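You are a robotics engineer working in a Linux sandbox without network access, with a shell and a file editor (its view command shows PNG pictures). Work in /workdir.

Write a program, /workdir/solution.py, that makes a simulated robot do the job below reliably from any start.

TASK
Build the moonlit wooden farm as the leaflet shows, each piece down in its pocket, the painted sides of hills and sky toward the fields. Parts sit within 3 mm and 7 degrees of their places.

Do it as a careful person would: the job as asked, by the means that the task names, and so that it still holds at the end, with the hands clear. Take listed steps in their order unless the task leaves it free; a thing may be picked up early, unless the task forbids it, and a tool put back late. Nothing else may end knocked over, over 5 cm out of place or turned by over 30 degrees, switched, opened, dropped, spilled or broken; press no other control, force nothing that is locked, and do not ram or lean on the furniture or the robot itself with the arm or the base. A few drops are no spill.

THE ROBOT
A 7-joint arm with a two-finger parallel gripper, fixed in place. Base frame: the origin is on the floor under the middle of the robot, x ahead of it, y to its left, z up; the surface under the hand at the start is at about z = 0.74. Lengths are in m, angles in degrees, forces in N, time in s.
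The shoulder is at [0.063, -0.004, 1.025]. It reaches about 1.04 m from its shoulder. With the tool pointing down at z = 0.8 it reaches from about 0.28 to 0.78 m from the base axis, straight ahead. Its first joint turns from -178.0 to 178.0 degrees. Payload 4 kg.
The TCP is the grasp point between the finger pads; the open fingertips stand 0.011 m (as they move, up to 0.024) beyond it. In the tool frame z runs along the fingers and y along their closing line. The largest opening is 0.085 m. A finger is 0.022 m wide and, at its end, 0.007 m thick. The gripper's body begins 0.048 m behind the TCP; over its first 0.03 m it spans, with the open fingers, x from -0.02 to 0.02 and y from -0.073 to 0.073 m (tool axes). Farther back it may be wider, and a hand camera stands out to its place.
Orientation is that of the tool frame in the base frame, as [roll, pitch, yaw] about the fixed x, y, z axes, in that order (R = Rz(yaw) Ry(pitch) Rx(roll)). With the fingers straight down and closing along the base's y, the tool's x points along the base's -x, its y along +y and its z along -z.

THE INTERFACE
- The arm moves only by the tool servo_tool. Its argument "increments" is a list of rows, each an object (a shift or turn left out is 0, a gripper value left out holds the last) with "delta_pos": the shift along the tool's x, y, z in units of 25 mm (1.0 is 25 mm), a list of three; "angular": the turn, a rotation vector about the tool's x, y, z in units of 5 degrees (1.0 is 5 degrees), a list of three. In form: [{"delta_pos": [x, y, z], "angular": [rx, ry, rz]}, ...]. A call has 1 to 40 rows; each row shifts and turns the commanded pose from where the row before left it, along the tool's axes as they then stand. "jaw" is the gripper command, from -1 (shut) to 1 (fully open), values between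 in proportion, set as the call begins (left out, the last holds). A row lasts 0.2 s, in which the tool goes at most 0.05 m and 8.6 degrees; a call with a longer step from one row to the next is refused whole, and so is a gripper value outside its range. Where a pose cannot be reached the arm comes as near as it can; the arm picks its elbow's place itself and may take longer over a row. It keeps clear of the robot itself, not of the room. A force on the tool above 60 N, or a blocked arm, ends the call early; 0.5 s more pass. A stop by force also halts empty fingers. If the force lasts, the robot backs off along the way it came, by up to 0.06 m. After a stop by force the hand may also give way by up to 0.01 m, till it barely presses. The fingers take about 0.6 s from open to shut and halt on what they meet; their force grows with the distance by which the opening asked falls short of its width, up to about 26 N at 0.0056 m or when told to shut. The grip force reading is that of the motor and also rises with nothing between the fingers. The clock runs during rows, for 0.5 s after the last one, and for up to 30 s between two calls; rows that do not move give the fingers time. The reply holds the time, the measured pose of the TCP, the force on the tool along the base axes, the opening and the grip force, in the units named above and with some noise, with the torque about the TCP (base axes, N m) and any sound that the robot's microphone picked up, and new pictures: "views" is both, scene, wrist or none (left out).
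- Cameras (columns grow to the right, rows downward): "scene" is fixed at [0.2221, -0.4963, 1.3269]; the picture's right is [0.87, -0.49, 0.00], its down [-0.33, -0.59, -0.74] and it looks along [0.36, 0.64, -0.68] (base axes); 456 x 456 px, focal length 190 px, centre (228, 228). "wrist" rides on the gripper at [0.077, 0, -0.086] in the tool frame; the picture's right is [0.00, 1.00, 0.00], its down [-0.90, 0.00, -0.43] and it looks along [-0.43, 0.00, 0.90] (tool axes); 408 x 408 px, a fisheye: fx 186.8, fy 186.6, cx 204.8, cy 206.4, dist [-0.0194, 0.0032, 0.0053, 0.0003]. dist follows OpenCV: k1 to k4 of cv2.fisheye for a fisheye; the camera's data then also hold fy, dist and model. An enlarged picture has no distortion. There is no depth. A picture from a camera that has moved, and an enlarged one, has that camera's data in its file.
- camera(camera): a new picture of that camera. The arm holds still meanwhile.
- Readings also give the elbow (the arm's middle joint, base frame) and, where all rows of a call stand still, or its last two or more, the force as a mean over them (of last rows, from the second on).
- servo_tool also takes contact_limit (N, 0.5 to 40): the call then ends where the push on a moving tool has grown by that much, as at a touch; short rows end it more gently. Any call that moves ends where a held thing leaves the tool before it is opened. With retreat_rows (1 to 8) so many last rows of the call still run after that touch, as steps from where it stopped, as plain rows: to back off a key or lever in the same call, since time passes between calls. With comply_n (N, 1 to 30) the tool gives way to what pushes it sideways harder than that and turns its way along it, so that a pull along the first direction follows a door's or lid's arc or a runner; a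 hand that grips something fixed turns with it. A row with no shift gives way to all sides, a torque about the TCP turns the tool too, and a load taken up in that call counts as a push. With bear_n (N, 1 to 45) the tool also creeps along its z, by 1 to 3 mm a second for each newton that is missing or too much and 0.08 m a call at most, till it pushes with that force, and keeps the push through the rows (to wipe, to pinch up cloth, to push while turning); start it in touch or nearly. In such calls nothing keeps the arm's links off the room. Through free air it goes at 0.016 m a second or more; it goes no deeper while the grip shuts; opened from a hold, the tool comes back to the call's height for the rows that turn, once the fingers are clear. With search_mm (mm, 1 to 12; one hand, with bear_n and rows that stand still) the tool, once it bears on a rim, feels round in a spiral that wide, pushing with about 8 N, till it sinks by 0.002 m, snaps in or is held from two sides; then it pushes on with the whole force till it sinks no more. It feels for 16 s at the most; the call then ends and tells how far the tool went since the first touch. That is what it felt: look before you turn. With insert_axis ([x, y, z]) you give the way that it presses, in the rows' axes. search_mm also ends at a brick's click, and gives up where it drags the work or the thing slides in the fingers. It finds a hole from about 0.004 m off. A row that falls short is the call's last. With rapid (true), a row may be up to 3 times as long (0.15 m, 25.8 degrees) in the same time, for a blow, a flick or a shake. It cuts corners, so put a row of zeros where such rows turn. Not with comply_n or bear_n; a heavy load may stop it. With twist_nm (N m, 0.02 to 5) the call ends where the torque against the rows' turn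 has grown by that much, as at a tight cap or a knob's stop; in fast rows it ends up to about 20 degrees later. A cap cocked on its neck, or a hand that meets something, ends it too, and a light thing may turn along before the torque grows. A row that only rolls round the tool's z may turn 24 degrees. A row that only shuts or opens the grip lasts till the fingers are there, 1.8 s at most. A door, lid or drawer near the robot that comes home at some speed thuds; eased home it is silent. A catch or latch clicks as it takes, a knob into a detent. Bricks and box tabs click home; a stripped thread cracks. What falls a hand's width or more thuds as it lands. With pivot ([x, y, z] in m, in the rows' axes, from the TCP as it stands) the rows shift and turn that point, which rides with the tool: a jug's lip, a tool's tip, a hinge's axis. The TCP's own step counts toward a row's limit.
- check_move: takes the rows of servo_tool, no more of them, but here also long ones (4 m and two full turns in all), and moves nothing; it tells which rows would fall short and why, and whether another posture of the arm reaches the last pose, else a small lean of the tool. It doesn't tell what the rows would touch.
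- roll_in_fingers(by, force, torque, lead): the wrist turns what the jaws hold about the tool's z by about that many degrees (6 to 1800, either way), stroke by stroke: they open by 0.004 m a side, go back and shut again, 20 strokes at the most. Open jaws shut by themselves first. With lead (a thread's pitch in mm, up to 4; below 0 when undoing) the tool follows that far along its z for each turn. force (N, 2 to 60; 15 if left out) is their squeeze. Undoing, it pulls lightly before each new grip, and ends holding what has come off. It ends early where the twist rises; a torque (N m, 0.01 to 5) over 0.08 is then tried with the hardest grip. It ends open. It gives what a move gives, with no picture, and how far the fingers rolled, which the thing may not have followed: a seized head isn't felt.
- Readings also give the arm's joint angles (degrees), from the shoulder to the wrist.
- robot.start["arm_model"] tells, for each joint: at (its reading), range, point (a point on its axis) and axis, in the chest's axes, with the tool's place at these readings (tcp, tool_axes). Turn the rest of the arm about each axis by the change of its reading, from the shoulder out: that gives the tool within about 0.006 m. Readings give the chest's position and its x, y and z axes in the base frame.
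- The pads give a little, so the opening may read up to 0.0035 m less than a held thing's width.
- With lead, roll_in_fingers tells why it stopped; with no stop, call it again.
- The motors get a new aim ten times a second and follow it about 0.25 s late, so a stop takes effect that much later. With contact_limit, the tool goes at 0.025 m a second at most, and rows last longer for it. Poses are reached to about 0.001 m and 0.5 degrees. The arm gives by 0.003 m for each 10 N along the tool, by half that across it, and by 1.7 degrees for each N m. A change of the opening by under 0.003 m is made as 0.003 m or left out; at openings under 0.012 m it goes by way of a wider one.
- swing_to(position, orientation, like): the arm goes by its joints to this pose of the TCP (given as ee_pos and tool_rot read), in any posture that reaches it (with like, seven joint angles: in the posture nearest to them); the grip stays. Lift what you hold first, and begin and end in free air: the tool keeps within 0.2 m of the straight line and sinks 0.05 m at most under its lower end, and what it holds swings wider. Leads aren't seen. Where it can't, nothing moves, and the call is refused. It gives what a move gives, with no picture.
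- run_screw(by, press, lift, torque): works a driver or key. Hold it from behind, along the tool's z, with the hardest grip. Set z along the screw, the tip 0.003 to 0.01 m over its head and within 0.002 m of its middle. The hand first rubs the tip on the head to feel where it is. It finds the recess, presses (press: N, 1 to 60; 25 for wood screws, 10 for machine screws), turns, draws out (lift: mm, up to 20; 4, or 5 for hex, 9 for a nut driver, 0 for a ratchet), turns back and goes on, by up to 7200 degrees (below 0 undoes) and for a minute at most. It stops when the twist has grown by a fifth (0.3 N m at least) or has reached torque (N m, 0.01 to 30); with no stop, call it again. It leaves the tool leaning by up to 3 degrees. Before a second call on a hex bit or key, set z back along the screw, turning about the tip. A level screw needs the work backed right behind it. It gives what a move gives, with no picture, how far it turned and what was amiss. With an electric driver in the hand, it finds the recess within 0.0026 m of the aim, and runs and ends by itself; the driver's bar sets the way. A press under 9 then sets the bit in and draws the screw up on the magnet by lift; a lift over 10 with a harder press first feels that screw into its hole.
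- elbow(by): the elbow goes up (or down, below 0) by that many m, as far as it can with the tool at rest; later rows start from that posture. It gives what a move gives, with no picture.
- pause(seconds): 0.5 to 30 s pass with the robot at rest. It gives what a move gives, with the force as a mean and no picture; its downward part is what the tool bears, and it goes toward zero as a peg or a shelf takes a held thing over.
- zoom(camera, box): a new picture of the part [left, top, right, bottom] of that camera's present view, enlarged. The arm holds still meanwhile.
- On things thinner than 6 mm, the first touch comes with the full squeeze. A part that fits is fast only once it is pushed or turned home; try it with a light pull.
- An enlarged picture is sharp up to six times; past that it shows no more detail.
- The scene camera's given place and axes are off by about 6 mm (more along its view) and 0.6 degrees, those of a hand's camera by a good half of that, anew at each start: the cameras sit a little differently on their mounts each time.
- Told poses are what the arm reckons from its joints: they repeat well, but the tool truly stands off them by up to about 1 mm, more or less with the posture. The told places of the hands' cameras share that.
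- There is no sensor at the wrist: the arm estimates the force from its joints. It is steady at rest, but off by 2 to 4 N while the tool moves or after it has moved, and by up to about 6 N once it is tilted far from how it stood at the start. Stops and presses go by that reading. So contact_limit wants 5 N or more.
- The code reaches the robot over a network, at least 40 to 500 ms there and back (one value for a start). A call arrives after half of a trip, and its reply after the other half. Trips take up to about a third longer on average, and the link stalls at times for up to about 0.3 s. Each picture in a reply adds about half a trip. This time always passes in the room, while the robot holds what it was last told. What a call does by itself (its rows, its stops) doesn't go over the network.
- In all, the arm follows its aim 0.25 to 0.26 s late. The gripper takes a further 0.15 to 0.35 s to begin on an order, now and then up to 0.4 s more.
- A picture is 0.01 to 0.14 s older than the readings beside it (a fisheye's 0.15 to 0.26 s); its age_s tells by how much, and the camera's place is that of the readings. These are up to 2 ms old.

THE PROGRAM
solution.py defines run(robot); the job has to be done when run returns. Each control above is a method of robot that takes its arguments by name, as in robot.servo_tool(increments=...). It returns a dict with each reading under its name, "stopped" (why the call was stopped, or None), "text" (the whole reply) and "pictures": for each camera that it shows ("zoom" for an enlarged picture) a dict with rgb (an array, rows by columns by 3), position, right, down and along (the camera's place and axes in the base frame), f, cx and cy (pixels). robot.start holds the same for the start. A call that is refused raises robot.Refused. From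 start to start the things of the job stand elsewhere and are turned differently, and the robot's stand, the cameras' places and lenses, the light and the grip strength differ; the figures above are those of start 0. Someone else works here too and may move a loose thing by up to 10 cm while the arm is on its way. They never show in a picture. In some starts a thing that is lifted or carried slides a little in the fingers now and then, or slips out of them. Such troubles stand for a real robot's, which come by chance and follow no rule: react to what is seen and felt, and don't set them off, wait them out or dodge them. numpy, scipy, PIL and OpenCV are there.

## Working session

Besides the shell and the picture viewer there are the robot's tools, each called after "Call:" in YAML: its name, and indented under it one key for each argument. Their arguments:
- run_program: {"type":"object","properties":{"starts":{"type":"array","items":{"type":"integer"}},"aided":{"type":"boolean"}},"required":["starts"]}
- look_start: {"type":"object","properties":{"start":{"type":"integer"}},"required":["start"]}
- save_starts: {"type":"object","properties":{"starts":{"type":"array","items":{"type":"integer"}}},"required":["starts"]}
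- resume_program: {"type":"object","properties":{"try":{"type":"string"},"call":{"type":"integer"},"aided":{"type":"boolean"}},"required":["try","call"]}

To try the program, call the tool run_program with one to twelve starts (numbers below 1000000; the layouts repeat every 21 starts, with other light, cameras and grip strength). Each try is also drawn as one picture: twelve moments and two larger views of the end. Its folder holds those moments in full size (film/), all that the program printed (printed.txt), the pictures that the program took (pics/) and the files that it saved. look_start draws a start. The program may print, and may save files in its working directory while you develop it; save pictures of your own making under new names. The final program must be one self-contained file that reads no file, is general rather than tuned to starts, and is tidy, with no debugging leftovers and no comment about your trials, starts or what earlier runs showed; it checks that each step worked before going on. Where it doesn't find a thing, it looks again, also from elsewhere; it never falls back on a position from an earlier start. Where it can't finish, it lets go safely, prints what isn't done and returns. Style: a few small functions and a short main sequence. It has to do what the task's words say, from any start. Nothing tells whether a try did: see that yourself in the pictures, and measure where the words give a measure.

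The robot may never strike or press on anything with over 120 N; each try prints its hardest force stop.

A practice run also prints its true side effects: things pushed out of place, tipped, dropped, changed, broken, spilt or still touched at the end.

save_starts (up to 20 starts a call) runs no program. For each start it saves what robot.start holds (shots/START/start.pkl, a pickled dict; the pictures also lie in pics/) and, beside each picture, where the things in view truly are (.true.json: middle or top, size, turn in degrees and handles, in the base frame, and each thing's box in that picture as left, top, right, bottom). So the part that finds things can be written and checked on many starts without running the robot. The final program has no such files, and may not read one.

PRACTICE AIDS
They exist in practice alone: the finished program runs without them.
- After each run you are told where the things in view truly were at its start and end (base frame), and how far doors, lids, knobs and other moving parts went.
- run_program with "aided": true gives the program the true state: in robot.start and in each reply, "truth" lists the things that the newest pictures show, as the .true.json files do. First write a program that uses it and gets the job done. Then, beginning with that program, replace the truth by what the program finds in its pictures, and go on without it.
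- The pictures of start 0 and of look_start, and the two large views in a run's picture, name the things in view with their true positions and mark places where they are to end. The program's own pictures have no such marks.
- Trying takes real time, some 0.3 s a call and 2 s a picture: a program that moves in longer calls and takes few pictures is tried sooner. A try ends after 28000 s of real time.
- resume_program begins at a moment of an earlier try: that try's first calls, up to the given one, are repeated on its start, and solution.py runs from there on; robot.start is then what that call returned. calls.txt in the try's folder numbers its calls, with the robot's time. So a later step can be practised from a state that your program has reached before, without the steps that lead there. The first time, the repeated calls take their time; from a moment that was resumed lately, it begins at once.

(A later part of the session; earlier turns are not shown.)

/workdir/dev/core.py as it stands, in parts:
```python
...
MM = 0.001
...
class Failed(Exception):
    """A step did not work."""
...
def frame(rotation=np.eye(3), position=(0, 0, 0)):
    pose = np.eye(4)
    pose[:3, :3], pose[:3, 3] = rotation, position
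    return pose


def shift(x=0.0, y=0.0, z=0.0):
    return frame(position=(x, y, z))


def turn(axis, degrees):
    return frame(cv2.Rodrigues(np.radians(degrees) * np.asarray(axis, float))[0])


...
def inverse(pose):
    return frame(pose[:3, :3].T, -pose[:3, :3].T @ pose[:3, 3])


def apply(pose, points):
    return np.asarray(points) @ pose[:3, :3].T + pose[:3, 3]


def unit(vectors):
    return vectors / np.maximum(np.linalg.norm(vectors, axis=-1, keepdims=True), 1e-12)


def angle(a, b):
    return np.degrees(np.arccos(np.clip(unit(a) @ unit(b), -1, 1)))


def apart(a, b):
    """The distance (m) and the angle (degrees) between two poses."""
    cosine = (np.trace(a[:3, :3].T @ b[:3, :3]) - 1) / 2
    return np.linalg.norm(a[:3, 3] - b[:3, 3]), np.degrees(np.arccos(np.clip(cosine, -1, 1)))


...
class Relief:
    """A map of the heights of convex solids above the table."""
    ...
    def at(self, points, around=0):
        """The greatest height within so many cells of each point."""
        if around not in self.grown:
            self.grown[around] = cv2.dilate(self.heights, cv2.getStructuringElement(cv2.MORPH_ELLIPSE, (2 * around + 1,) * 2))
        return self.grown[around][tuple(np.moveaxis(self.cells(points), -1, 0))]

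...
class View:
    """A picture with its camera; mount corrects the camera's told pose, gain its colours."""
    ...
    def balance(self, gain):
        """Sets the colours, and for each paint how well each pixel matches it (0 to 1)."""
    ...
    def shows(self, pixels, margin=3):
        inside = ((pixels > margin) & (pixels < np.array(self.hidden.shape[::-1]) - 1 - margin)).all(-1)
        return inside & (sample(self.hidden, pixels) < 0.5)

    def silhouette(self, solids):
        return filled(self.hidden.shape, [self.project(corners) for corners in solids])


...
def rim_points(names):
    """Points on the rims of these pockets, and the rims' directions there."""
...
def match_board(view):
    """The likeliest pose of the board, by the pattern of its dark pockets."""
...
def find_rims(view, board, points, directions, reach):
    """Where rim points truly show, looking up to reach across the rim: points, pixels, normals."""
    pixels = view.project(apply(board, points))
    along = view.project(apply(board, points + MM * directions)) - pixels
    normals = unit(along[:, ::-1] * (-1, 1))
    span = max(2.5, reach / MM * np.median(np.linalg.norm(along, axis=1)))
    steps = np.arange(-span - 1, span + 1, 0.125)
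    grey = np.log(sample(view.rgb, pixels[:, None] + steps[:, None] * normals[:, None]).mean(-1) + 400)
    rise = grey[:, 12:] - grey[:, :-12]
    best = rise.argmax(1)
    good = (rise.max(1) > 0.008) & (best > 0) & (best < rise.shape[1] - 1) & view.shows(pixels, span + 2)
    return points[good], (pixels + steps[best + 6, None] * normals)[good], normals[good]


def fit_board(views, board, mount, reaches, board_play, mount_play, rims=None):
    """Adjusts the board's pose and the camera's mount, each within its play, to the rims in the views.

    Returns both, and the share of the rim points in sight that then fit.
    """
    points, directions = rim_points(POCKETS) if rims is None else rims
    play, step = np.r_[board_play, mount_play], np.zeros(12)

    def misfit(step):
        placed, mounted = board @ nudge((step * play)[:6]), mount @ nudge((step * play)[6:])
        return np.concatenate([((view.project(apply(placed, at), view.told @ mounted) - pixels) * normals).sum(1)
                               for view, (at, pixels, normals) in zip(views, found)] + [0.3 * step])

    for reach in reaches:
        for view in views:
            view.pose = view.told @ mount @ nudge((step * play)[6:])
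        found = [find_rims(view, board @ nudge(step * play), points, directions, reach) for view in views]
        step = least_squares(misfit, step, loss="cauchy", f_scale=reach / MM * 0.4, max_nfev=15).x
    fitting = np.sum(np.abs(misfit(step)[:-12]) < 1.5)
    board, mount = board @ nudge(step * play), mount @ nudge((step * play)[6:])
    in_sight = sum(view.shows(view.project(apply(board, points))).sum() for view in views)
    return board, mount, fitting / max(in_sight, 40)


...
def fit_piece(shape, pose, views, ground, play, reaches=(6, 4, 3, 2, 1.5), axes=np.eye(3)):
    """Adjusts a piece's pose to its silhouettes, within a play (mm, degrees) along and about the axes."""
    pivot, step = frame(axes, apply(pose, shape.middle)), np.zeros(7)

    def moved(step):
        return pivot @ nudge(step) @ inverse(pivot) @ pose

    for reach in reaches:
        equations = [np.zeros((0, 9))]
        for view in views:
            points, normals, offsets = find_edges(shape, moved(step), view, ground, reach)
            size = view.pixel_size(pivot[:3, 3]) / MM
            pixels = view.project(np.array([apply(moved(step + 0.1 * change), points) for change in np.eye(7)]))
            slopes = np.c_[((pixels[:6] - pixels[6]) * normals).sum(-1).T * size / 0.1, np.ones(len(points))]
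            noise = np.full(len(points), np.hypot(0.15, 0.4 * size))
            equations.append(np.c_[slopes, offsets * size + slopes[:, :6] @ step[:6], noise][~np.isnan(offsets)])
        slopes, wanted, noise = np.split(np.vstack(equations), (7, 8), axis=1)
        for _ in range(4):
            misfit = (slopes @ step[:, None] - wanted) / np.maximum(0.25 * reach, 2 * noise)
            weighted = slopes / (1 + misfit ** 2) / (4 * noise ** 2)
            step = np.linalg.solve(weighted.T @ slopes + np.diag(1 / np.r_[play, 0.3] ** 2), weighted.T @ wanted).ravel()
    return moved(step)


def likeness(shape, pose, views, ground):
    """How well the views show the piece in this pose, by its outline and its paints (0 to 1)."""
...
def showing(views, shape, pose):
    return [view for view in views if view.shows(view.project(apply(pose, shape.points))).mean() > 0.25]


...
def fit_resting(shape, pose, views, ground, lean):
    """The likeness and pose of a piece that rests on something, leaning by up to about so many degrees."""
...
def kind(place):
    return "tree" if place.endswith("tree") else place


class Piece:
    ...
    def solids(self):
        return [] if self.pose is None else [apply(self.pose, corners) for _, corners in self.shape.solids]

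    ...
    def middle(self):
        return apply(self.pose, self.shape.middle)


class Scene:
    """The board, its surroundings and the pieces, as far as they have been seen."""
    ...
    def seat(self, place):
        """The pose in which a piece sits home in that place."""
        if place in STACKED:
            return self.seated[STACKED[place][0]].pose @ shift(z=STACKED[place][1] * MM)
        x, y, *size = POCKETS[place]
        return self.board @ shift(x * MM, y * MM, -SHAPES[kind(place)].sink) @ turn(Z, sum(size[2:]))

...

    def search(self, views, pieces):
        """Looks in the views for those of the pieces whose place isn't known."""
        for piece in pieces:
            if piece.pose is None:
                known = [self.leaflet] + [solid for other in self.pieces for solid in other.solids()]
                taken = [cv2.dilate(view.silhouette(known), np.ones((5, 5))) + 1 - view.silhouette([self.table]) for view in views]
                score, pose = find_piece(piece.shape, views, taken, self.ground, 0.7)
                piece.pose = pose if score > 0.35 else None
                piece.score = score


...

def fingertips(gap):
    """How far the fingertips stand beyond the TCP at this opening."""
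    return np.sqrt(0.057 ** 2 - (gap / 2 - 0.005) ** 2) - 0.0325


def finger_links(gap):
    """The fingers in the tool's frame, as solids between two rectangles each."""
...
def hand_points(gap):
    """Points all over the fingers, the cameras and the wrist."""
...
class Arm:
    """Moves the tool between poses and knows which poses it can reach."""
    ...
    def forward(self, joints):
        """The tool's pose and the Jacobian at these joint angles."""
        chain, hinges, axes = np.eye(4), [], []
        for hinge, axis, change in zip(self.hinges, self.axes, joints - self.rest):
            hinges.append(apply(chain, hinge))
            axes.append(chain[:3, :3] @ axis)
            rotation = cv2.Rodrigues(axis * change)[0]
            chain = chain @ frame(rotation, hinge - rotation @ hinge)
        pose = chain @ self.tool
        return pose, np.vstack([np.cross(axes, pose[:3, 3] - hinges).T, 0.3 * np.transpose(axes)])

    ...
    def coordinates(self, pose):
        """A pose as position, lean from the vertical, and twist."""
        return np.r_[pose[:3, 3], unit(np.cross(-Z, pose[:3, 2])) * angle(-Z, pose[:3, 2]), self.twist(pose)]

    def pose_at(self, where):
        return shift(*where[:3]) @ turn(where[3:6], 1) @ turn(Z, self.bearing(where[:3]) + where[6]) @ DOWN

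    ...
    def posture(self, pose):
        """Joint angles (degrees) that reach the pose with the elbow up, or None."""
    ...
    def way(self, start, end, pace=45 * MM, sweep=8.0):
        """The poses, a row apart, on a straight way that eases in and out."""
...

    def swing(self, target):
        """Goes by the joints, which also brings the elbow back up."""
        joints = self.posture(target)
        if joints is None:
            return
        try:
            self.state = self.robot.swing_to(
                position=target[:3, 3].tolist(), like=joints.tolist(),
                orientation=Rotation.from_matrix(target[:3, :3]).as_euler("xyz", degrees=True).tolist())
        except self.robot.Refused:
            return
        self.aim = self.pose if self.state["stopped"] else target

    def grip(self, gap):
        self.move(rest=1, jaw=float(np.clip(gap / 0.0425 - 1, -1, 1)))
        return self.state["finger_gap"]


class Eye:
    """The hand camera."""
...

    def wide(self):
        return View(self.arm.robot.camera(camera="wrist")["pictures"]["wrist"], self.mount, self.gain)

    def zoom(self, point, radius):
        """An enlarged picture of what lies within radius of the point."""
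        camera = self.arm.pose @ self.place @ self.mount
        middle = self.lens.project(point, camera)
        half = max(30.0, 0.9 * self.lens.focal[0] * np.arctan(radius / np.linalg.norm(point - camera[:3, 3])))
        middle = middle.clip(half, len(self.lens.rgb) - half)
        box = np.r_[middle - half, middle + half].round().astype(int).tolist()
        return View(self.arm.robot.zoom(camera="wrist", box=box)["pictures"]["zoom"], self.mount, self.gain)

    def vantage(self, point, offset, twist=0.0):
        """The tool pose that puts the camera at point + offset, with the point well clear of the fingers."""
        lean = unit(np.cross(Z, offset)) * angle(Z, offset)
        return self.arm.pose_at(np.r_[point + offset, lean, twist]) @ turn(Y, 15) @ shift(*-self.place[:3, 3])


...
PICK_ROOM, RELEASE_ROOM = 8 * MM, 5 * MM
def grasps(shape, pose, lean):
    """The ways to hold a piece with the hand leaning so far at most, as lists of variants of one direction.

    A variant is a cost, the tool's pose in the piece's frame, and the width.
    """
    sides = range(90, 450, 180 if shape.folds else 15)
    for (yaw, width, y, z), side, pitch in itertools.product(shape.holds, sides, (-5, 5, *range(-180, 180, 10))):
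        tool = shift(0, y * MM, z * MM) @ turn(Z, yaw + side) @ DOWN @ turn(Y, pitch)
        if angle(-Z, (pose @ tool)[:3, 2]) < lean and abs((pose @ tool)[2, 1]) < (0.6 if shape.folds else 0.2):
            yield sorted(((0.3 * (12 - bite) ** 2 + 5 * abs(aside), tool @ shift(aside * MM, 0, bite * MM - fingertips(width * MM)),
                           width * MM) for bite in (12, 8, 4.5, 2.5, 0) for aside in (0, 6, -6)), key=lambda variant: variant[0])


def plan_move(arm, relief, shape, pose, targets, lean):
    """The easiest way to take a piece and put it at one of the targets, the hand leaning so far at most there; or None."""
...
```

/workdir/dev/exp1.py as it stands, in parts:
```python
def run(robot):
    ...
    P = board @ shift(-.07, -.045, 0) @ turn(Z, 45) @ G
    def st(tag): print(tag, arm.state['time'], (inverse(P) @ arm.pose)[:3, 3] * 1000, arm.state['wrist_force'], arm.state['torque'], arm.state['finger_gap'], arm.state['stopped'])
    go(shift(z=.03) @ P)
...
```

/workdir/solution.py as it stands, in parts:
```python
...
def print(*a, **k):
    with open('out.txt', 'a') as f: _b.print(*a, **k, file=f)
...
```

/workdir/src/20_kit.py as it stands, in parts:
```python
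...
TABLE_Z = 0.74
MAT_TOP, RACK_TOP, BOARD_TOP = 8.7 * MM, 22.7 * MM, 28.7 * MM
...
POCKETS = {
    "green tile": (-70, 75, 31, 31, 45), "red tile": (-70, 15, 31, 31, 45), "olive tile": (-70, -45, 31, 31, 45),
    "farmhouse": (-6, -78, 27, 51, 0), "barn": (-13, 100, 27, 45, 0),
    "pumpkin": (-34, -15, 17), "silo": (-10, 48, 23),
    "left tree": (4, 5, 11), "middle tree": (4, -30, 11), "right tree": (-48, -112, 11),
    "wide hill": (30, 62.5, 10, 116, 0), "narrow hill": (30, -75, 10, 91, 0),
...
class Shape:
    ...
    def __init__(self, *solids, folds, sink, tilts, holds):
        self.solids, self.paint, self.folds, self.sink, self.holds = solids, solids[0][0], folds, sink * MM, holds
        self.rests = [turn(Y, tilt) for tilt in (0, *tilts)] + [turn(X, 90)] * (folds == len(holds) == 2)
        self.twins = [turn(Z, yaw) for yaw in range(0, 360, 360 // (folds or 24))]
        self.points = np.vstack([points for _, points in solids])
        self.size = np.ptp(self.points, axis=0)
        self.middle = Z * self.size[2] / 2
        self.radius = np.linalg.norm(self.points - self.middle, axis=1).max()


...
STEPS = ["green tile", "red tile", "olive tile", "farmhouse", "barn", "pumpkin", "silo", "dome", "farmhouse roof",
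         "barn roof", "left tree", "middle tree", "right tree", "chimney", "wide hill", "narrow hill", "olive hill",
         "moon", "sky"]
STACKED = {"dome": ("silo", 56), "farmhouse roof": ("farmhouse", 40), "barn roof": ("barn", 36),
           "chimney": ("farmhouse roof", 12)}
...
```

```bash
cd /workdir && cat > dev/build.py <<'EOF'
import sys,glob,re
src=''.join(open(f).read() for f in sorted(glob.glob('/workdir/src/*.py')))
clean=''.join(l for l in src.splitlines(True) if not l.rstrip().endswith('# DEV'))
open('/workdir/dev/core.py','w').write(clean)
extra=''.join(open(f'/workdir/dev/{f}.py').read() for f in sys.argv[1:] if f!='final')
if len(sys.argv)>1: open('/workdir/solution.py','w').write((src.rstrip()+'\n\n\n'+extra) if extra else clean.rstrip()+'\n')
EOF
cat > dev/hook.py <<'EOF'
import pickle as _pickle, time as _time, os as _os, builtins as _b, traceback as _tb
np.set_printoptions(suppress=True, precision=1, linewidth=200)
LOG, KEEP, CTX = [], [], {}
def _logged(method):
    def wrapped(self, *a, **k):
        v = method(self, *a, **k); CTX['arm'] = self.arm
        LOG.append(dict(told=v.told, pose=v.pose, focal=v.focal, centre=v.centre, distortion=v.distortion, gain=self.gain, tool=self.arm.pose, args=a,
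                        gap=self.arm.state['finger_gap'], time=self.arm.state['time'], q=self.arm.state['joint angles'], png=cv2.imencode('.png', v.raw)[1]))
        v.index = len(LOG) - 1
        return v
    return wrapped
Eye.zoom, Eye.wide = _logged(Eye.zoom), _logged(Eye.wide)
def dump(**extra): _pickle.dump(dict(log=LOG, keep=KEEP, **extra), open('log.pkl', 'wb'))
def vec(T): return np.r_[T[:3,3]*1000,Rotation.from_matrix(T[:3,:3]).as_rotvec(degrees=True)]
def note(*a):
    with open('out.txt', 'a') as f: _b.print('%5.0f v%-3d' % (CTX['arm'].state['time'] if CTX else 0, len(LOG) - 1), *[('%.2f' % x if isinstance(x, (float, np.floating)) else x) for x in a], file=f)
def keep(tag, name, pose, views): KEEP.append((tag, name, pose, [v.index for v in views]))
_run = run
def run(robot):
    try: _run(robot)
    except Exception: note(_tb.format_exc()); print('CRASH', _tb.format_exc()[-400:])
    note('END cpu', _time.process_time()); dump()
EOF
python3 - <<'EOF'
s=open('/workdir/src/50_arm.py').read()
a=s.index('    def way');b=s.index('    def swing')
s=s[:a]+'''    def way(self, start, end, pace):
        """The poses, a row apart, on a way that eases in and out and is straight but for rounding the robot's base."""
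        a, b = self.coordinates(start), self.coordinates(end)
        base = self.hinges[0, :2]
        nearest = min(np.linalg.norm(a[:2] - base), np.linalg.norm(b[:2] - base), 0.27)
        for count in itertools.count(max(1, int(apart(start, end)[0] / pace), int(apart(start, end)[1] / 8))):
            speeds = np.minimum(np.minimum(np.arange(count), np.arange(count)[::-1]) + 1, 3)
            stops = a + (b - a) * (np.cumsum(speeds) / speeds.sum())[:, None]
            stops[:, :2] = base + unit(stops[:, :2] - base) * np.linalg.norm(stops[:, :2] - base, axis=1)[:, None].clip(nearest)
            poses = [self.pose_at(stop) for stop in stops]
            if (np.array([apart(p, q) for p, q in zip([start] + poses, poses)]) <= (pace, 8.2)).all():
                return poses

    def move(self, *targets, pace=45 * MM, rest=0, **options):
        """Goes through the targets and rests for some rows. Returns why it was stopped, or None."""
        poses = [self.aim]
        for target in targets:
            poses += self.way(poses[-1], target, pace)
        steps = [inverse(p) @ q for p, q in zip(poses, poses[1:])] + [np.eye(4)] * rest
        rows = [{"delta_pos": (step[:3, 3] / 0.025).tolist(),
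                 "angular": (Rotation.from_matrix(step[:3, :3]).as_rotvec(degrees=True) / 5).tolist()} for step in steps]
        for first in range(0, len(rows), 40):
            self.state = self.robot.servo_tool(increments=rows[first:first + 40], **options)
            if self.state["stopped"] or "out of reach" in self.state["text"]: note("  STOP", self.state["stopped"], self.state["wrist_force"], [l for l in self.state["text"].split("\\n") if l.split(":")[0] not in self.state])  # DEV
            if self.state["stopped"]:
                break
        distance, degrees = apart(self.pose, poses[-1])
        self.aim = poses[-1] if distance < 2.5 * MM and degrees < 1 and not self.state["stopped"] else self.pose
        return self.state["stopped"]

    def trim(self, target, **options):
        """Goes to a target close by, making up for how far the tool stands off its aim."""
        self.aim = self.pose
        return self.move(target, **options)

'''+s[b:]
s=s.replace('''        self.move(rest=1, jaw=float(np.clip(gap / 0.0425 - 1, -1, 1)))
''','''        self.move(rest=1, jaw=jaw(gap))
''').replace('''def fingertips(gap)''','''def jaw(gap):
    return float(np.clip(gap / 0.0425 - 1, -1, 1))


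def fingertips(gap)''')
s=s.replace('''    def wide(self):
        return View(self.arm.robot.camera(camera="wrist")["pictures"]["wrist"], self.mount, self.gain)
''','''    def view(self, picture):
        view = View(picture, self.mount, self.gain)
        view.hidden = view.silhouette([apply(self.arm.pose, link) for link in finger_links(self.arm.state["finger_gap"])])
        return view

    def wide(self):
        return self.view(self.arm.robot.camera(camera="wrist")["pictures"]["wrist"])
''').replace('''return View(self.arm.robot.zoom(camera="wrist", box=box)["pictures"]["zoom"], self.mount, self.gain)''','''return self.view(self.arm.robot.zoom(camera="wrist", box=box)["pictures"]["zoom"])''')
s=s.replace("half = max(30.0, 0.9 * self.lens.focal[0] * np.arctan(radius / np.linalg.norm(point - camera[:3, 3])))","half = np.clip(0.9 * self.lens.focal[0] * np.arctan(radius / np.linalg.norm(point - camera[:3, 3])), 30, 110)")
open('/workdir/src/50_arm.py','w').write(s)
s=open('/workdir/src/47_scene.py').read()
s=s.replace("def search(self, views, pieces):","def search(self, views, pieces, enough=0.7):").replace("self.ground, 0.7)","self.ground, enough)")
s=s.replace("                piece.score = score\n","                piece.score = score; keep('find', piece.name, pose, views)  # DEV\n                if enough > 0.7 or score < 0.55: note('  find', piece.name, score, None if pose is None else (vec(inverse(self.board) @ pose)[:3], round(angle(Z, pose[:3, 2]))))  # DEV\n")
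open('/workdir/src/47_scene.py','w').write(s)
s=open('/workdir/src/45_pieces.py').read()
s=s.replace('''    return moved(step)

''','''    pose = moved(step)
    return pose if shape.folds or pose[2, 2] > 0.999 or axes is not UPRIGHT else pose @ turn(Z, np.degrees(np.arctan2(pose[2, 1], pose[2, 0])))

''') if 0 else s
open('/workdir/src/45_pieces.py','w').write(s)
s=open('/workdir/src/60_plan.py').read()
s=s.replace('''    sides = range(90, 450, 180 if shape.folds else 15)
''','''    level = np.degrees(np.arctan2(pose[2, 1], pose[2, 0])) * (pose[2, 2] < 0.999)
    sides = (90, 270) if shape.folds else level + np.arange(0, 360, 15)
''')
open('/workdir/src/60_plan.py','w').write(s)
EOF
cat > src/70_setup.py <<'EOF'
# ---------------------------------------------------------------- getting to know the table

SURVEY = [(-0.1, -0.33), (-0.1, -0.11), (-0.1, 0.11), (-0.1, 0.33), (0.15, 0.33), (0.15, 0.11), (0.13, -0.11), (0.13, -0.33)]
FIXED = [0.01] * 6


def fly(arm, target):
    """Goes to a pose through free air, twisting the hand first, and comes to rest."""
    arm.twist_to(arm.twist(target))
    if arm.move(target, rest=3):
        raise Failed("the arm was stopped")


def find_board(arm, eye):
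    fly(arm, frame(arm.aim[:3, :3], (*arm.aim[:2, 3], TABLE_Z + 0.34)))
    for reach, bearing in itertools.product((0.47, 0.58), (-20, 30, -60, 70)):
        fly(arm, eye.vantage(apply(turn(Z, bearing), (reach, 0, TABLE_Z)), 0.45 * Z))
        view = eye.zoom(match_board(eye.wide())[:3, 3], 0.15)
        board, _, share = fit_board([view], match_board(view), eye.mount, (5, 4, 2), (10, 10, 10, 1, 1, 3), FIXED)
        if share > 0.7:
            return board
    raise Failed("the board is not in sight")


def calibrate(arm, eye, board):
    """Finds how the camera truly sits, from tilted, shifted and turned views of the board; returns the board's pose."""
    centre, views = board[:3, 3], []
    tilted = [eye.vantage(centre, board[:3, :3] @ offset) for offset in ((0, 0.13, 0.2), (0.12, 0, 0.2), (0, -0.13, 0.2))]
    level = [arm.pose_at(np.r_[apply(board, (0, y, z)), 0, 0, 0, twist])
             for y, z, twist in ((-0.13, 0.2, 0), (0.13, 0.2, 0), (0, 0.2, 0), (0, 0.1, 110), (0, 0.1, -110), (0, 0.1, 0))]
    fly(arm, shift(z=0.12) @ level[2])
    for index, pose in enumerate(tilted + level):
        fly(arm, pose)
        views.append(eye.zoom(centre, 0.1) if index < 6 else eye.zoom(centre + 0.02 * pose[:3, 0], 0.06))
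    for some, reaches in ((views[:6], (5, 4, 3)), (views, (4, 3, 2, 1, 1))):
        board, eye.mount, share = fit_board(some, board, eye.mount, reaches, (10, 10, 2, 0.1, 0.1, 2), (4, 4, 4, 0.5, 0.5, 0.5))
    note("CAL", share, vec(eye.mount), vec(board))  # DEV
    if share < 0.7:
        raise Failed("the camera could not be calibrated")
    fly(arm, shift(z=0.12) @ level[2])
    return shift(*board[:3, 3]) @ turn(Z, np.degrees(np.arctan2(board[1, 0], board[0, 0])))


def survey(arm, eye, board, spots):
    """Views from high above these spots of the board's plane."""
    views = []
    for x, y in spots:
        fly(arm, eye.vantage(apply(board, (x, y, -0.02)), 0.42 * Z))
        views.append(eye.zoom(apply(board, (x, y, -0.02)), 0.22))
    return views


def explore(arm, eye):
    """Finds the board, sets the camera's mount and colours, and finds the pieces."""
    board = calibrate(arm, eye, find_board(arm, eye))
    views = survey(arm, eye, board, SURVEY)
    colours = np.vstack([view.raw[::4, ::4].reshape(-1, 3) for view in views])
    eye.gain = 190 / np.median(colours[(colours.min(1) > 100) & (colours.max(1) < 1.3 * colours.min(1))], 0)
    for view in views:
        view.balance(eye.gain)
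    scene = Scene(board, views)
    scene.search(views, scene.pieces)
    return scene


EOF
python3 - <<'EOF'
s=open('/workdir/src/50_arm.py').read()
a=s.index('    def swing');b=s.index('        try:')
s=s[:a]+'''    def needs_swing(self, twist):
        return abs(twist - self.twist(self.aim)) > 45 or abs(self.state["joint angles"][2]) > 22

    def twist_to(self, twist):
        """Makes a large twist on the spot by the joints, which also brings the elbow back up."""
        target = self.pose_at(np.r_[self.coordinates(self.aim)[:6], twist])
        joints = self.posture(target) if self.needs_swing(twist) else None
        if joints is None:
            return
'''+s[b:]
open('/workdir/src/50_arm.py','w').write(s)
s=open('/workdir/src/40_board.py').read()
s=s.replace("reach / MM * np.median","reach * np.median").replace("f_scale=reach / MM * 0.4","f_scale=0.4 * reach").replace("up to reach across","up to reach (mm) across")
s=s.replace("& view.shows(pixels, span + 2)","& view.shows(pixels + span * normals) & view.shows(pixels - span * normals)")
open('/workdir/src/40_board.py','w').write(s)
EOF
cat > src/80_job.py <<'EOF'
# ---------------------------------------------------------------- building

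class Builder:
    def __init__(self, robot):
        self.arm = Arm(robot)
        self.eye = Eye(self.arm)
        self.scene = explore(self.arm, self.eye)
        self.held, self.grasp = None, None
        keep("board", "", self.scene.board, [])  # DEV

    # moving about

    def headroom(self, relief, tool, gap):
        """How far the hand and what it holds are above the things around, at this pose."""
        points = hand_points(round(gap, 3))
        if self.held:
            points = np.vstack([points, apply(inverse(self.grasp), self.held.shape.cloud)])
        points = apply(tool, points)
        return (points[:, 2] - relief.at(points, 4)).min()

    def above(self, tool, gap, room):
        """The pose straight above, where the hand is clear of everything by so much."""
        return shift(z=max(0, room - self.headroom(self.scene.relief(self.held), tool, gap))) @ tool

    def go(self, target, gap=None, rest=0):
        """Goes up, across and down to the target, no higher than what is in the way demands."""
        arm, relief = self.arm, self.scene.relief(self.held)
        span = max(gap or 0, arm.state["finger_gap"])
        ends = [frame(pose[:3, :3], (*pose[:2, 3], 0)) for pose in (arm.aim, target)]
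        height = 0.015 - min(self.headroom(relief, pose, span) for pose in ends + arm.way(*ends, 12 * MM))
        corners = [shift(z=max(height, pose[2, 3])) @ end for pose, end in zip((arm.aim, target), ends)]
        options = {} if gap is None else {"jaw": jaw(gap)}
        if corners[0][2, 3] > arm.aim[2, 3] + 2 * MM and arm.move(corners[0], pace=25 * MM):
            raise Failed("stopped while rising")
        if arm.move(corners[1], *[target] * int(height > target[2, 3]), rest=rest, **options):
            raise Failed("stopped on the way")

    def turn_hand(self, twist):
        """Makes a large twist of the empty hand in the free air over the fields."""
        if self.arm.needs_swing(twist):
            self.go(self.arm.pose_at(np.r_[apply(self.scene.board, (-0.05, 0, 0.19)), 0, 0, 0, self.arm.twist(self.arm.aim)]))
            self.arm.twist_to(twist)

    # looking

    def look_around(self):
        """Surveys the table again for the pieces that aren't where they were."""
        self.turn_hand(0)
        self.go(self.eye.vantage(apply(self.scene.board, (-0.1, 0, 0)), 0.4 * Z), 0.085)
        views = survey(self.arm, self.eye, self.scene.board, SURVEY)
        for piece in self.scene.pieces:
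            if piece.pose is not None and piece not in self.scene.seated.values():
                if likeness(piece.shape, piece.pose, showing(views, piece.shape, piece.pose), self.scene.ground) < 0.3:
                    note("  gone", piece.name)  # DEV
                    piece.pose = None
        self.scene.search(views, self.scene.pieces)

    def close_ups(self, piece):
        ends = [0] if piece.shape.size[1] < 0.2 else (-0.09, 0.09)
        return [self.eye.zoom(apply(piece.pose, piece.shape.middle + end * Y), min(piece.shape.radius + 0.025, 0.085)) for end in ends]

    def inspect(self, piece, twist):
        """Finds a piece anew in close-ups from two sides, and returns them."""
        arm, views, stops = self.arm, [], 0
        self.turn_hand(twist)
        others, top = self.scene.relief(piece), np.vstack(piece.solids())[:, 2].max()
        outward = apply(turn(Z, arm.bearing(piece.middle)), -Y)
        for (x, y), lean in itertools.product(((0, 0.08), (0, -0.08), (-0.08, 0), (0.06, 0), (0, 0)), [0]):
            for lean in (0, 20, 35):
                tool = arm.pose_at(np.r_[piece.middle[:2], top + 0.16, lean * outward, twist])
                tool = shift(*(tool[:2, :2] @ (x, y))) @ tool @ shift(*-self.eye.place[:3, 3])
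                tool = self.above(tool, 0.07, 0.02)
                sight = np.linspace(np.r_[piece.middle[:2], top], (tool @ self.eye.place)[:3, 3], 60)
                if stops < 2 and (sight[:, 2] > others.at(sight, 2)).all() and arm.posture(tool) is not None:
                    self.go(tool, 0.07, rest=3)
                    views, stops = views + self.close_ups(piece), stops + 1
                    break
        before = piece.pose
        score, piece.pose = fit_resting(piece.shape, piece.pose, views, self.scene.ground, 0.01)
        note("  inspect", piece.name, stops, score, vec(inverse(before) @ piece.pose)); keep("inspect", piece.name, piece.pose, views)  # DEV
        if piece.shape.radius < 0.05 or score < 0.45:
            piece.pose = None
            self.scene.search(views, [piece], 0.85)
        if piece.pose is None:
            raise Failed(f"the {piece.name} is not where it was")
        return views

    # handling

    def pick(self, piece, plan, views):
        arm, gap = self.arm, plan.width + PICK_ROOM
        self.turn_hand(arm.twist(piece.pose @ plan.grasp))
        top = np.vstack(piece.solids())[:, 2].max()
        rise = top - apply(piece.pose @ plan.grasp, hand_points(round(gap, 3)))[:, 2].min()
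        self.go(self.above(shift(z=rise + 0.025) @ piece.pose @ plan.grasp, gap, 0.015), gap, rest=3)
        last = self.close_ups(piece)
        before = piece.pose
        piece.pose = fit_piece(piece.shape, piece.pose, views + last, self.scene.ground, (5, 5, 0.3, 0.01, 0.01, 3), (3, 1.5, 1))
        score = likeness(piece.shape, piece.pose, last, self.scene.ground)
        note("  hover", score, vec(inverse(before) @ piece.pose)); keep("hover", piece.name, piece.pose, last)  # DEV
        if score < 0.25:
            raise Failed(f"the {piece.name} has moved")
        tool = piece.pose @ plan.grasp
        upward = unit(Z - tool[2, 1] * tool[:3, 1])
        arm.trim(shift(*upward * (rise + 0.006)) @ tool, pace=10 * MM)
        if arm.trim(tool, pace=5 * MM, contact_limit=10) and apart(arm.pose, tool)[0] > 2 * MM:
            raise Failed(f"the fingers met something beside the {piece.name}")
        gripped = arm.grip(0)
        note("  grip", gripped * 1000, plan.width * 1000, vec(inverse(tool) @ arm.pose))  # DEV
        if abs(gripped - plan.width) > 4 * MM:
            arm.grip(max(gap, gripped + RELEASE_ROOM))
            raise Failed(f"the fingers missed the {piece.name}")
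        self.held, self.grasp = piece, inverse(piece.pose) @ arm.pose
        slip = inverse(plan.grasp) @ self.grasp
        self.grasp = plan.grasp @ shift(slip[0, 3], 0, slip[2, 3]) @ turn(Y, np.degrees(slip[0, 2]))

    def check_grasp(self):
        """Measures how the piece sits in the fingers, and returns the view."""
        piece, tool = self.held, self.arm.pose
        piece.pose = tool @ inverse(self.grasp)
        views = self.close_ups(piece)
        pose = fit_piece(piece.shape, piece.pose, views, self.scene.ground, (1, 0.3, 1, 0.5, 2, 0.3), (6, 3, 1.5, 1), tool[:3, :3])
        note("  inhand", likeness(piece.shape, piece.pose, views, self.scene.ground), likeness(piece.shape, pose, views, self.scene.ground), "mid", tool[:3, :3].T @ (apply(pose, piece.shape.middle) - piece.middle) * 1000, "rot", vec(inverse(tool) @ pose @ inverse(piece.pose) @ tool)[3:], "gap", self.arm.state["finger_gap"] * 1000); keep("held0", piece.name, piece.pose, views); keep("held", piece.name, pose, views)  # DEV
        if likeness(piece.shape, pose, views, self.scene.ground) > likeness(piece.shape, piece.pose, views, self.scene.ground) + 0.15:
            note("  SLID")  # DEV
            piece.pose, self.grasp = pose, inverse(pose) @ tool

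    def check_board(self, point):
        scene = self.scene
        view = self.eye.zoom(point, 0.07)
        view.hidden += view.silhouette([solid for piece in scene.pieces for solid in piece.solids()])
        rims = rim_points([name for name in POCKETS if name not in scene.seated] or ["sky"])
        board, _, share = fit_board([view], scene.board, self.eye.mount, (2, 1), (0.3, 0.3, 0.01, 0.01, 0.01, 0.05), FIXED, rims)
        note("  board", share, vec(inverse(scene.board) @ board).round(2).tolist())  # DEV
        if share > 0.6:
            scene.board = board

    def insert(self, place, twin):
        """Lowers the held piece into its place, feeling for the pocket if it lands on the rim."""
        arm, sink = self.arm, self.held.shape.sink
        for attempt in range(3):
            self.go(self.above(shift(z=sink + 0.015) @ self.scene.seat(place) @ twin @ self.grasp, arm.state["finger_gap"], 0.015), rest=3)
            self.check_grasp()
            self.check_board(self.scene.seat(place)[:3, 3] + 0.02 * arm.pose[:3, 0])
            home = self.scene.seat(place) @ twin @ self.grasp
            if arm.trim(shift(z=sink + 0.009) @ home, pace=10 * MM) or arm.trim(shift(z=sink + 0.003) @ home, pace=3 * MM):
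                raise Failed("stopped above the pocket")
            note("  over", (vec(arm.pose @ inverse(shift(z=sink + 0.003) @ home))[3:]).round(2).tolist(), (arm.pose[:3, 3] - home[:3, 3] - (sink + 0.003) * Z) * 1000, "j3", arm.state["joint angles"][2])  # DEV
            arm.trim(shift(z=-0.002) @ home, pace=2 * MM, contact_limit=6)
            note("  down", (arm.pose[:3, 3] - home[:3, 3]) * 1000, arm.state["wrist_force"])  # DEV
            if arm.pose[2, 3] - home[2, 3] > 2 * MM:
                arm.move(rest=3, bear_n=8, search_mm=4, insert_axis=(-arm.pose[2, :3]).tolist())
                arm.aim = arm.pose
                note("  SEARCH", (arm.pose[:3, 3] - home[:3, 3]) * 1000, arm.state["wrist_force"], [l for l in arm.state["text"].split("\n") if l.split(":")[0] not in arm.state])  # DEV
            if arm.pose[2, 3] - home[2, 3] < 2 * MM:
                return
        raise Failed(f"the {place} does not go in")

    def release(self):
        self.held.pose = self.arm.pose @ inverse(self.grasp)
        self.arm.grip(max(self.arm.state["finger_gap"] + RELEASE_ROOM, 0.0135))
        self.held = None

    def check_seat(self, piece, seat):
        """Looks whether the piece just released sits home."""
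        arm = self.arm
        rise = np.vstack(piece.solids())[:, 2].max() - apply(arm.pose, 0.024 * Z)[2]
        if arm.move(shift(z=rise + 0.03) @ arm.aim, pace=20 * MM, rest=3):
            raise Failed("stopped while rising")
        views = self.close_ups(piece)
        ground = self.scene.ground
        piece.pose = fit_piece(piece.shape, seat, views, ground, (0.3, 0.3, 1, 1, 1, 1), (5, 3, 1.5, 1))
        score = likeness(piece.shape, piece.pose, views, ground)
        note("  seat", score, vec(inverse(seat) @ piece.pose)); keep("seat", piece.name, piece.pose, views)  # DEV
        piece.pose = frame(seat[:3, :3], np.r_[seat[:2, 3] + (piece.middle - seat[:3, 3])[:2].clip(-0.5 * MM, 0.5 * MM), seat[2, 3]])

    def free_spots(self, piece):
        """Level places on the mat with the most room around them."""
        relief = self.scene.relief(piece)
        room = cv2.distanceTransform(np.uint8(np.abs(relief.heights - TABLE_Z - MAT_TOP) < MM), cv2.DIST_L2, 5)
        for _ in range(2):
            cell = np.array(np.unravel_index(room.argmax(), room.shape))
            cv2.circle(room, cell[::-1].tolist(), 50, 0, -1)
            yield shift(*(cell - Relief.CELLS // 2) * Relief.CELL, TABLE_Z + MAT_TOP)

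    def plan_aside(self, piece):
        """A move to a free spot: upright if possible, else lying so that it can be stood up next."""
        shape, relief, spots = piece.shape, self.scene.relief(piece), list(self.free_spots(piece))

        def targets(rest):
            rest = rest @ shift(*-shape.middle)
            rest = shift(z=-apply(rest, shape.points)[:, 2].min()) @ rest
            return [spot @ turn(Z, yaw) @ rest for spot in spots for yaw in range(0, 360, 30)]

        plan = plan_move(self.arm, relief, shape, piece.pose, targets(shape.rests[0]), 55)
        if plan and plan.cost < 260:
            return plan
        for rest in sorted(shape.rests[1:], key=lambda rest: -rest[2, 2]):
            for target in targets(rest):
                after = plan_move(self.arm, relief, shape, target, targets(shape.rests[0]), 55)
                twins = shape.twins if shape.folds else [turn(Z, flip - np.degrees(np.arctan2(piece.pose[2, 1], piece.pose[2, 0]))) for flip in (0, 180)]
                first = after and after.cost < 260 and plan_move(self.arm, relief, shape, piece.pose, [target @ twin for twin in twins], 55)
                if first:
                    return first
        return plan

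    def put_down(self, target):
        arm = self.arm
        self.go(self.above(target @ self.grasp, arm.state["finger_gap"], 0.015), rest=3)
        self.check_grasp()
        arm.trim(shift(z=0.005) @ target @ self.grasp, pace=5 * MM)
        arm.trim(shift(z=-0.001) @ target @ self.grasp, pace=MM, contact_limit=6)
        self.release()

    def fit(self, place):
        """One try at bringing a piece nearer to its place, or into it."""
        scene = self.scene
        pieces = [piece for piece in scene.pieces if piece.name == kind(place) and piece not in scene.seated.values()]
        if any(piece.pose is None for piece in pieces):
            self.look_around()
        pieces = sorted((piece for piece in pieces if piece.pose is not None), key=lambda piece: -piece.pose[2, 2])
        if not pieces:
            raise Failed(f"the {kind(place)} is not in sight")

        def direct(piece):
            if place == "sky" and piece.pose[:3, 0] @ scene.board[:3, 0] < 0:
                piece.pose = piece.pose @ turn(Z, 180)
            return plan_move(self.arm, scene.relief(piece), piece.shape, piece.pose, [scene.seat(place) @ twin for twin in piece.shape.twins], 20)

        plan, piece = min(((direct(piece), piece) for piece in pieces), key=lambda choice: choice[0].cost if choice[0] else np.inf)
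        views = self.inspect(piece, self.arm.twist(piece.pose @ plan.grasp) if plan else 0)
        plan = direct(piece)
        aside = None if plan else self.plan_aside(piece)
        if not (plan or aside):
            raise Failed(f"the {piece.name} can't be reached")
        note("  plan", "direct" if plan else "ASIDE", (plan or aside).cost, vec((plan or aside).grasp)[:3], "pitch", angle(-Z, (plan or aside).grasp[:3, 2]), "tilt", angle(Z, (plan or aside).target[:3, 2]))  # DEV
        self.pick(piece, plan or aside, views)
        if aside:
            return self.put_down(aside.target)
        twin = inverse(scene.seat(place)) @ plan.target
        self.insert(place, twin)
        self.release()
        self.check_seat(piece, scene.seat(place) @ twin)
        scene.seated[place] = piece

    def recover(self):
        """Gets the hand empty after a step that failed."""
        piece = self.held
        if piece and self.arm.state["finger_gap"] > 4 * MM:
            try:
                pose = self.arm.pose @ inverse(self.grasp)
                self.put_down(next(self.free_spots(piece)) @ frame(pose[:3, :3], -Z * (piece.shape.points @ pose[2, :3]).min()))
                return
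            except Failed:
                pass
        if piece:
            self.arm.grip(self.arm.state["finger_gap"] + 0.015)
            self.held = piece.pose = None


def run(robot):
    builder = Builder(robot)
    for place in STEPS:
        for _ in range(5):
            if place in builder.scene.seated or place in STACKED and STACKED[place][0] not in builder.scene.seated:
                break
            note("STEP", place)  # DEV
            try:
                builder.fit(place)
            except Failed as trouble:
                note("  FAILED", trouble)  # DEV
                builder.recover()
                if "reached" in str(trouble):
                    break
    builder.go(builder.eye.vantage(apply(builder.scene.board, (-0.1, 0, 0)), 0.35 * Z, builder.arm.twist(builder.arm.aim)), rest=2)
    builder.eye.zoom(builder.scene.board[:3, 3], 0.15)  # DEV
    print("not done:", [place for place in STEPS if place not in builder.scene.seated])
EOF
python3 - <<'EOF'
s=open('/workdir/src/20_kit.py').read()
s=s.replace('''        self.size = np''','''        lines = [np.linspace(points[:, None], points, 12).reshape(-1, 3) for _, points in solids if len(points) < 20]
        self.cloud = np.unique(np.vstack([self.points, *lines]).round(3), axis=0)
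        self.size = np''')
open('/workdir/src/20_kit.py','w').write(s)
EOF
python3 dev/build.py hook && python3 -c "import solution"
```

```text
(no output)
```

Call:
run_program:
  starts: [13,4]

```text
start 13: the program ran to its end; ended at 6086 s after 2594 calls; force stops 0; side effects: none; picture: runs/014_start13/film.png
truly, at the start (base frame, m): night sky panel middle [0.685, -0.224, 0.823], turned -135.0 degrees; olive hill panel middle [0.646, -0.185, 0.801], turned -135.0 degrees; wide green hill middle [0.651, -0.103, 0.79], turned -135.0 degrees; narrow green hill middle [0.558, -0.196, 0.789], turned -135.0 degrees; wooden moon middle [0.625, -0.037, 0.821], turned -135.0 degrees; wooden tree middle [0.397, -0.164, 0.782], turned 57.0 degrees; wooden tree middle [0.537, -0.125, 0.786], turned -135.0 degrees; wooden tree middle [0.356, -0.186, 0.782], turned -32.0 degrees; green field tile middle [0.508, -0.047, 0.758], turned -135.0 degrees; red field tile middle [0.558, 0.002, 0.758], turned -135.0 degrees; olive field tile middle [0.441, -0.113, 0.758], turned -156.0 degrees; wooden barn middle [0.146, -0.643, 0.769], turned 55.0 degrees; barn roof middle [0.232, -0.545, 0.76], turned -15.0 degrees; wooden farmhouse middle [0.231, -0.629, 0.771], turned 125.0 degrees; farmhouse roof middle [0.141, -0.475, 0.761], turned 90.0 degrees; wooden chimney middle [0.126, -0.605, 0.763], turned -75.0 degrees
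truly, at the end (base frame, m): night sky panel middle [0.289, -0.488, 0.832], turned -134.0 degrees; olive hill panel middle [0.65, -0.189, 0.801], turned -135.0 degrees; wide green hill middle [0.444, -0.117, 0.786], turned -134.0 degrees; narrow green hill middle [0.569, -0.221, 0.784], turned -137.0 degrees; wooden moon middle [0.52, -0.04, 0.817], turned -135.0 degrees; wooden tree middle [0.361, -0.203, 0.761], turned -165.0 degrees; wooden tree middle [0.114, -0.55, 0.782], turned -134.0 degrees; wooden tree middle [0.446, -0.287, 0.781], turned 11.0 degrees; green field tile middle [0.411, -0.224, 0.77], turned -178.0 degrees; red field tile middle [0.228, -0.456, 0.758], turned 88.0 degrees; olive field tile middle [0.18, -0.392, 0.758], turned 180.0 degrees; wooden barn middle [0.469, -0.246, 0.781], turned 45.0 degrees; barn roof middle [0.196, -0.542, 0.76], turned 44.0 degrees; wooden farmhouse middle [0.232, -0.627, 0.771], turned -135.0 degrees; farmhouse roof middle [0.046, -0.492, 0.761], turned 86.0 degrees; wooden chimney middle [0.127, -0.606, 0.763], turned -75.0 degrees
not done: ['red tile', 'olive tile', 'farmhouse', 'pumpkin', 'silo', 'dome', 'farmhouse roof', 'barn roof', 'middle tree', 'right tree', 'chimney', 'wide hill', 'narrow hill', 'olive hill', 'moon', 'sky']

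start 4: the program ran to its end; ended at 1673 s after 680 calls; force stops 0; side effects: none; picture: runs/014_start4/film.png
truly, at the start (base frame, m): night sky panel middle [0.543, 0.276, 0.823], turned -90.0 degrees; olive hill panel middle [0.488, 0.276, 0.801], turned -90.0 degrees; wide green hill middle [0.433, 0.338, 0.79], turned -90.0 degrees; narrow green hill middle [0.433, 0.206, 0.789], turned -90.0 degrees; wooden moon middle [0.368, 0.366, 0.821], turned -90.0 degrees; wooden tree middle [0.391, 0.301, 0.775], turned -131.0 degrees; wooden tree middle [0.59, 0.08, 0.773], turned 49.0 degrees; wooden tree middle [0.368, 0.181, 0.786], turned -90.0 degrees; green field tile middle [0.29, 0.287, 0.758], turned -54.0 degrees; red field tile middle [0.284, 0.079, 0.758], turned 48.0 degrees; olive field tile middle [0.291, 0.137, 0.758], turned 147.0 degrees; wooden barn middle [0.273, -0.106, 0.769], turned 19.0 degrees; barn roof middle [0.249, -0.18, 0.76], turned 174.0 degrees; wooden farmhouse middle [0.376, -0.285, 0.771], turned -84.0 degrees; farmhouse roof middle [0.504, -0.226, 0.761], turned -149.0 degrees; wooden chimney middle [0.328, -0.41, 0.763], turned -96.0 degrees
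truly, at the end (base frame, m): night sky panel middle [0.512, -0.001, 0.831], turned -90.0 degrees; olive hill panel middle [0.474, 0.0, 0.809], turned -90.0 degrees; wide green hill middle [0.453, 0.063, 0.798], turned -90.0 degrees; narrow green hill middle [0.452, -0.075, 0.797], turned -91.0 degrees; wooden moon middle [0.493, -0.035, 0.829], turned -90.0 degrees; wooden tree middle [0.373, -0.111, 0.794], turned -40.0 degrees; wooden tree middle [0.426, 0.005, 0.794], turned 49.0 degrees; wooden tree middle [0.426, -0.03, 0.794], turned -121.0 degrees; green field tile middle [0.353, 0.075, 0.77], turned -136.0 degrees; red field tile middle [0.284, 0.079, 0.758], turned 48.0 degrees; olive field tile middle [0.353, -0.044, 0.77], turned 135.0 degrees; wooden barn middle [0.41, 0.1, 0.781], turned 89.0 degrees; barn roof middle [0.41, 0.1, 0.808], turned -90.0 degrees; wooden farmhouse middle [0.416, -0.078, 0.783], turned -90.0 degrees; farmhouse roof middle [0.416, -0.078, 0.813], turned -90.0 degrees; wooden chimney middle [0.416, -0.078, 0.825], turned -90.0 degrees
not done: ['red tile']
```

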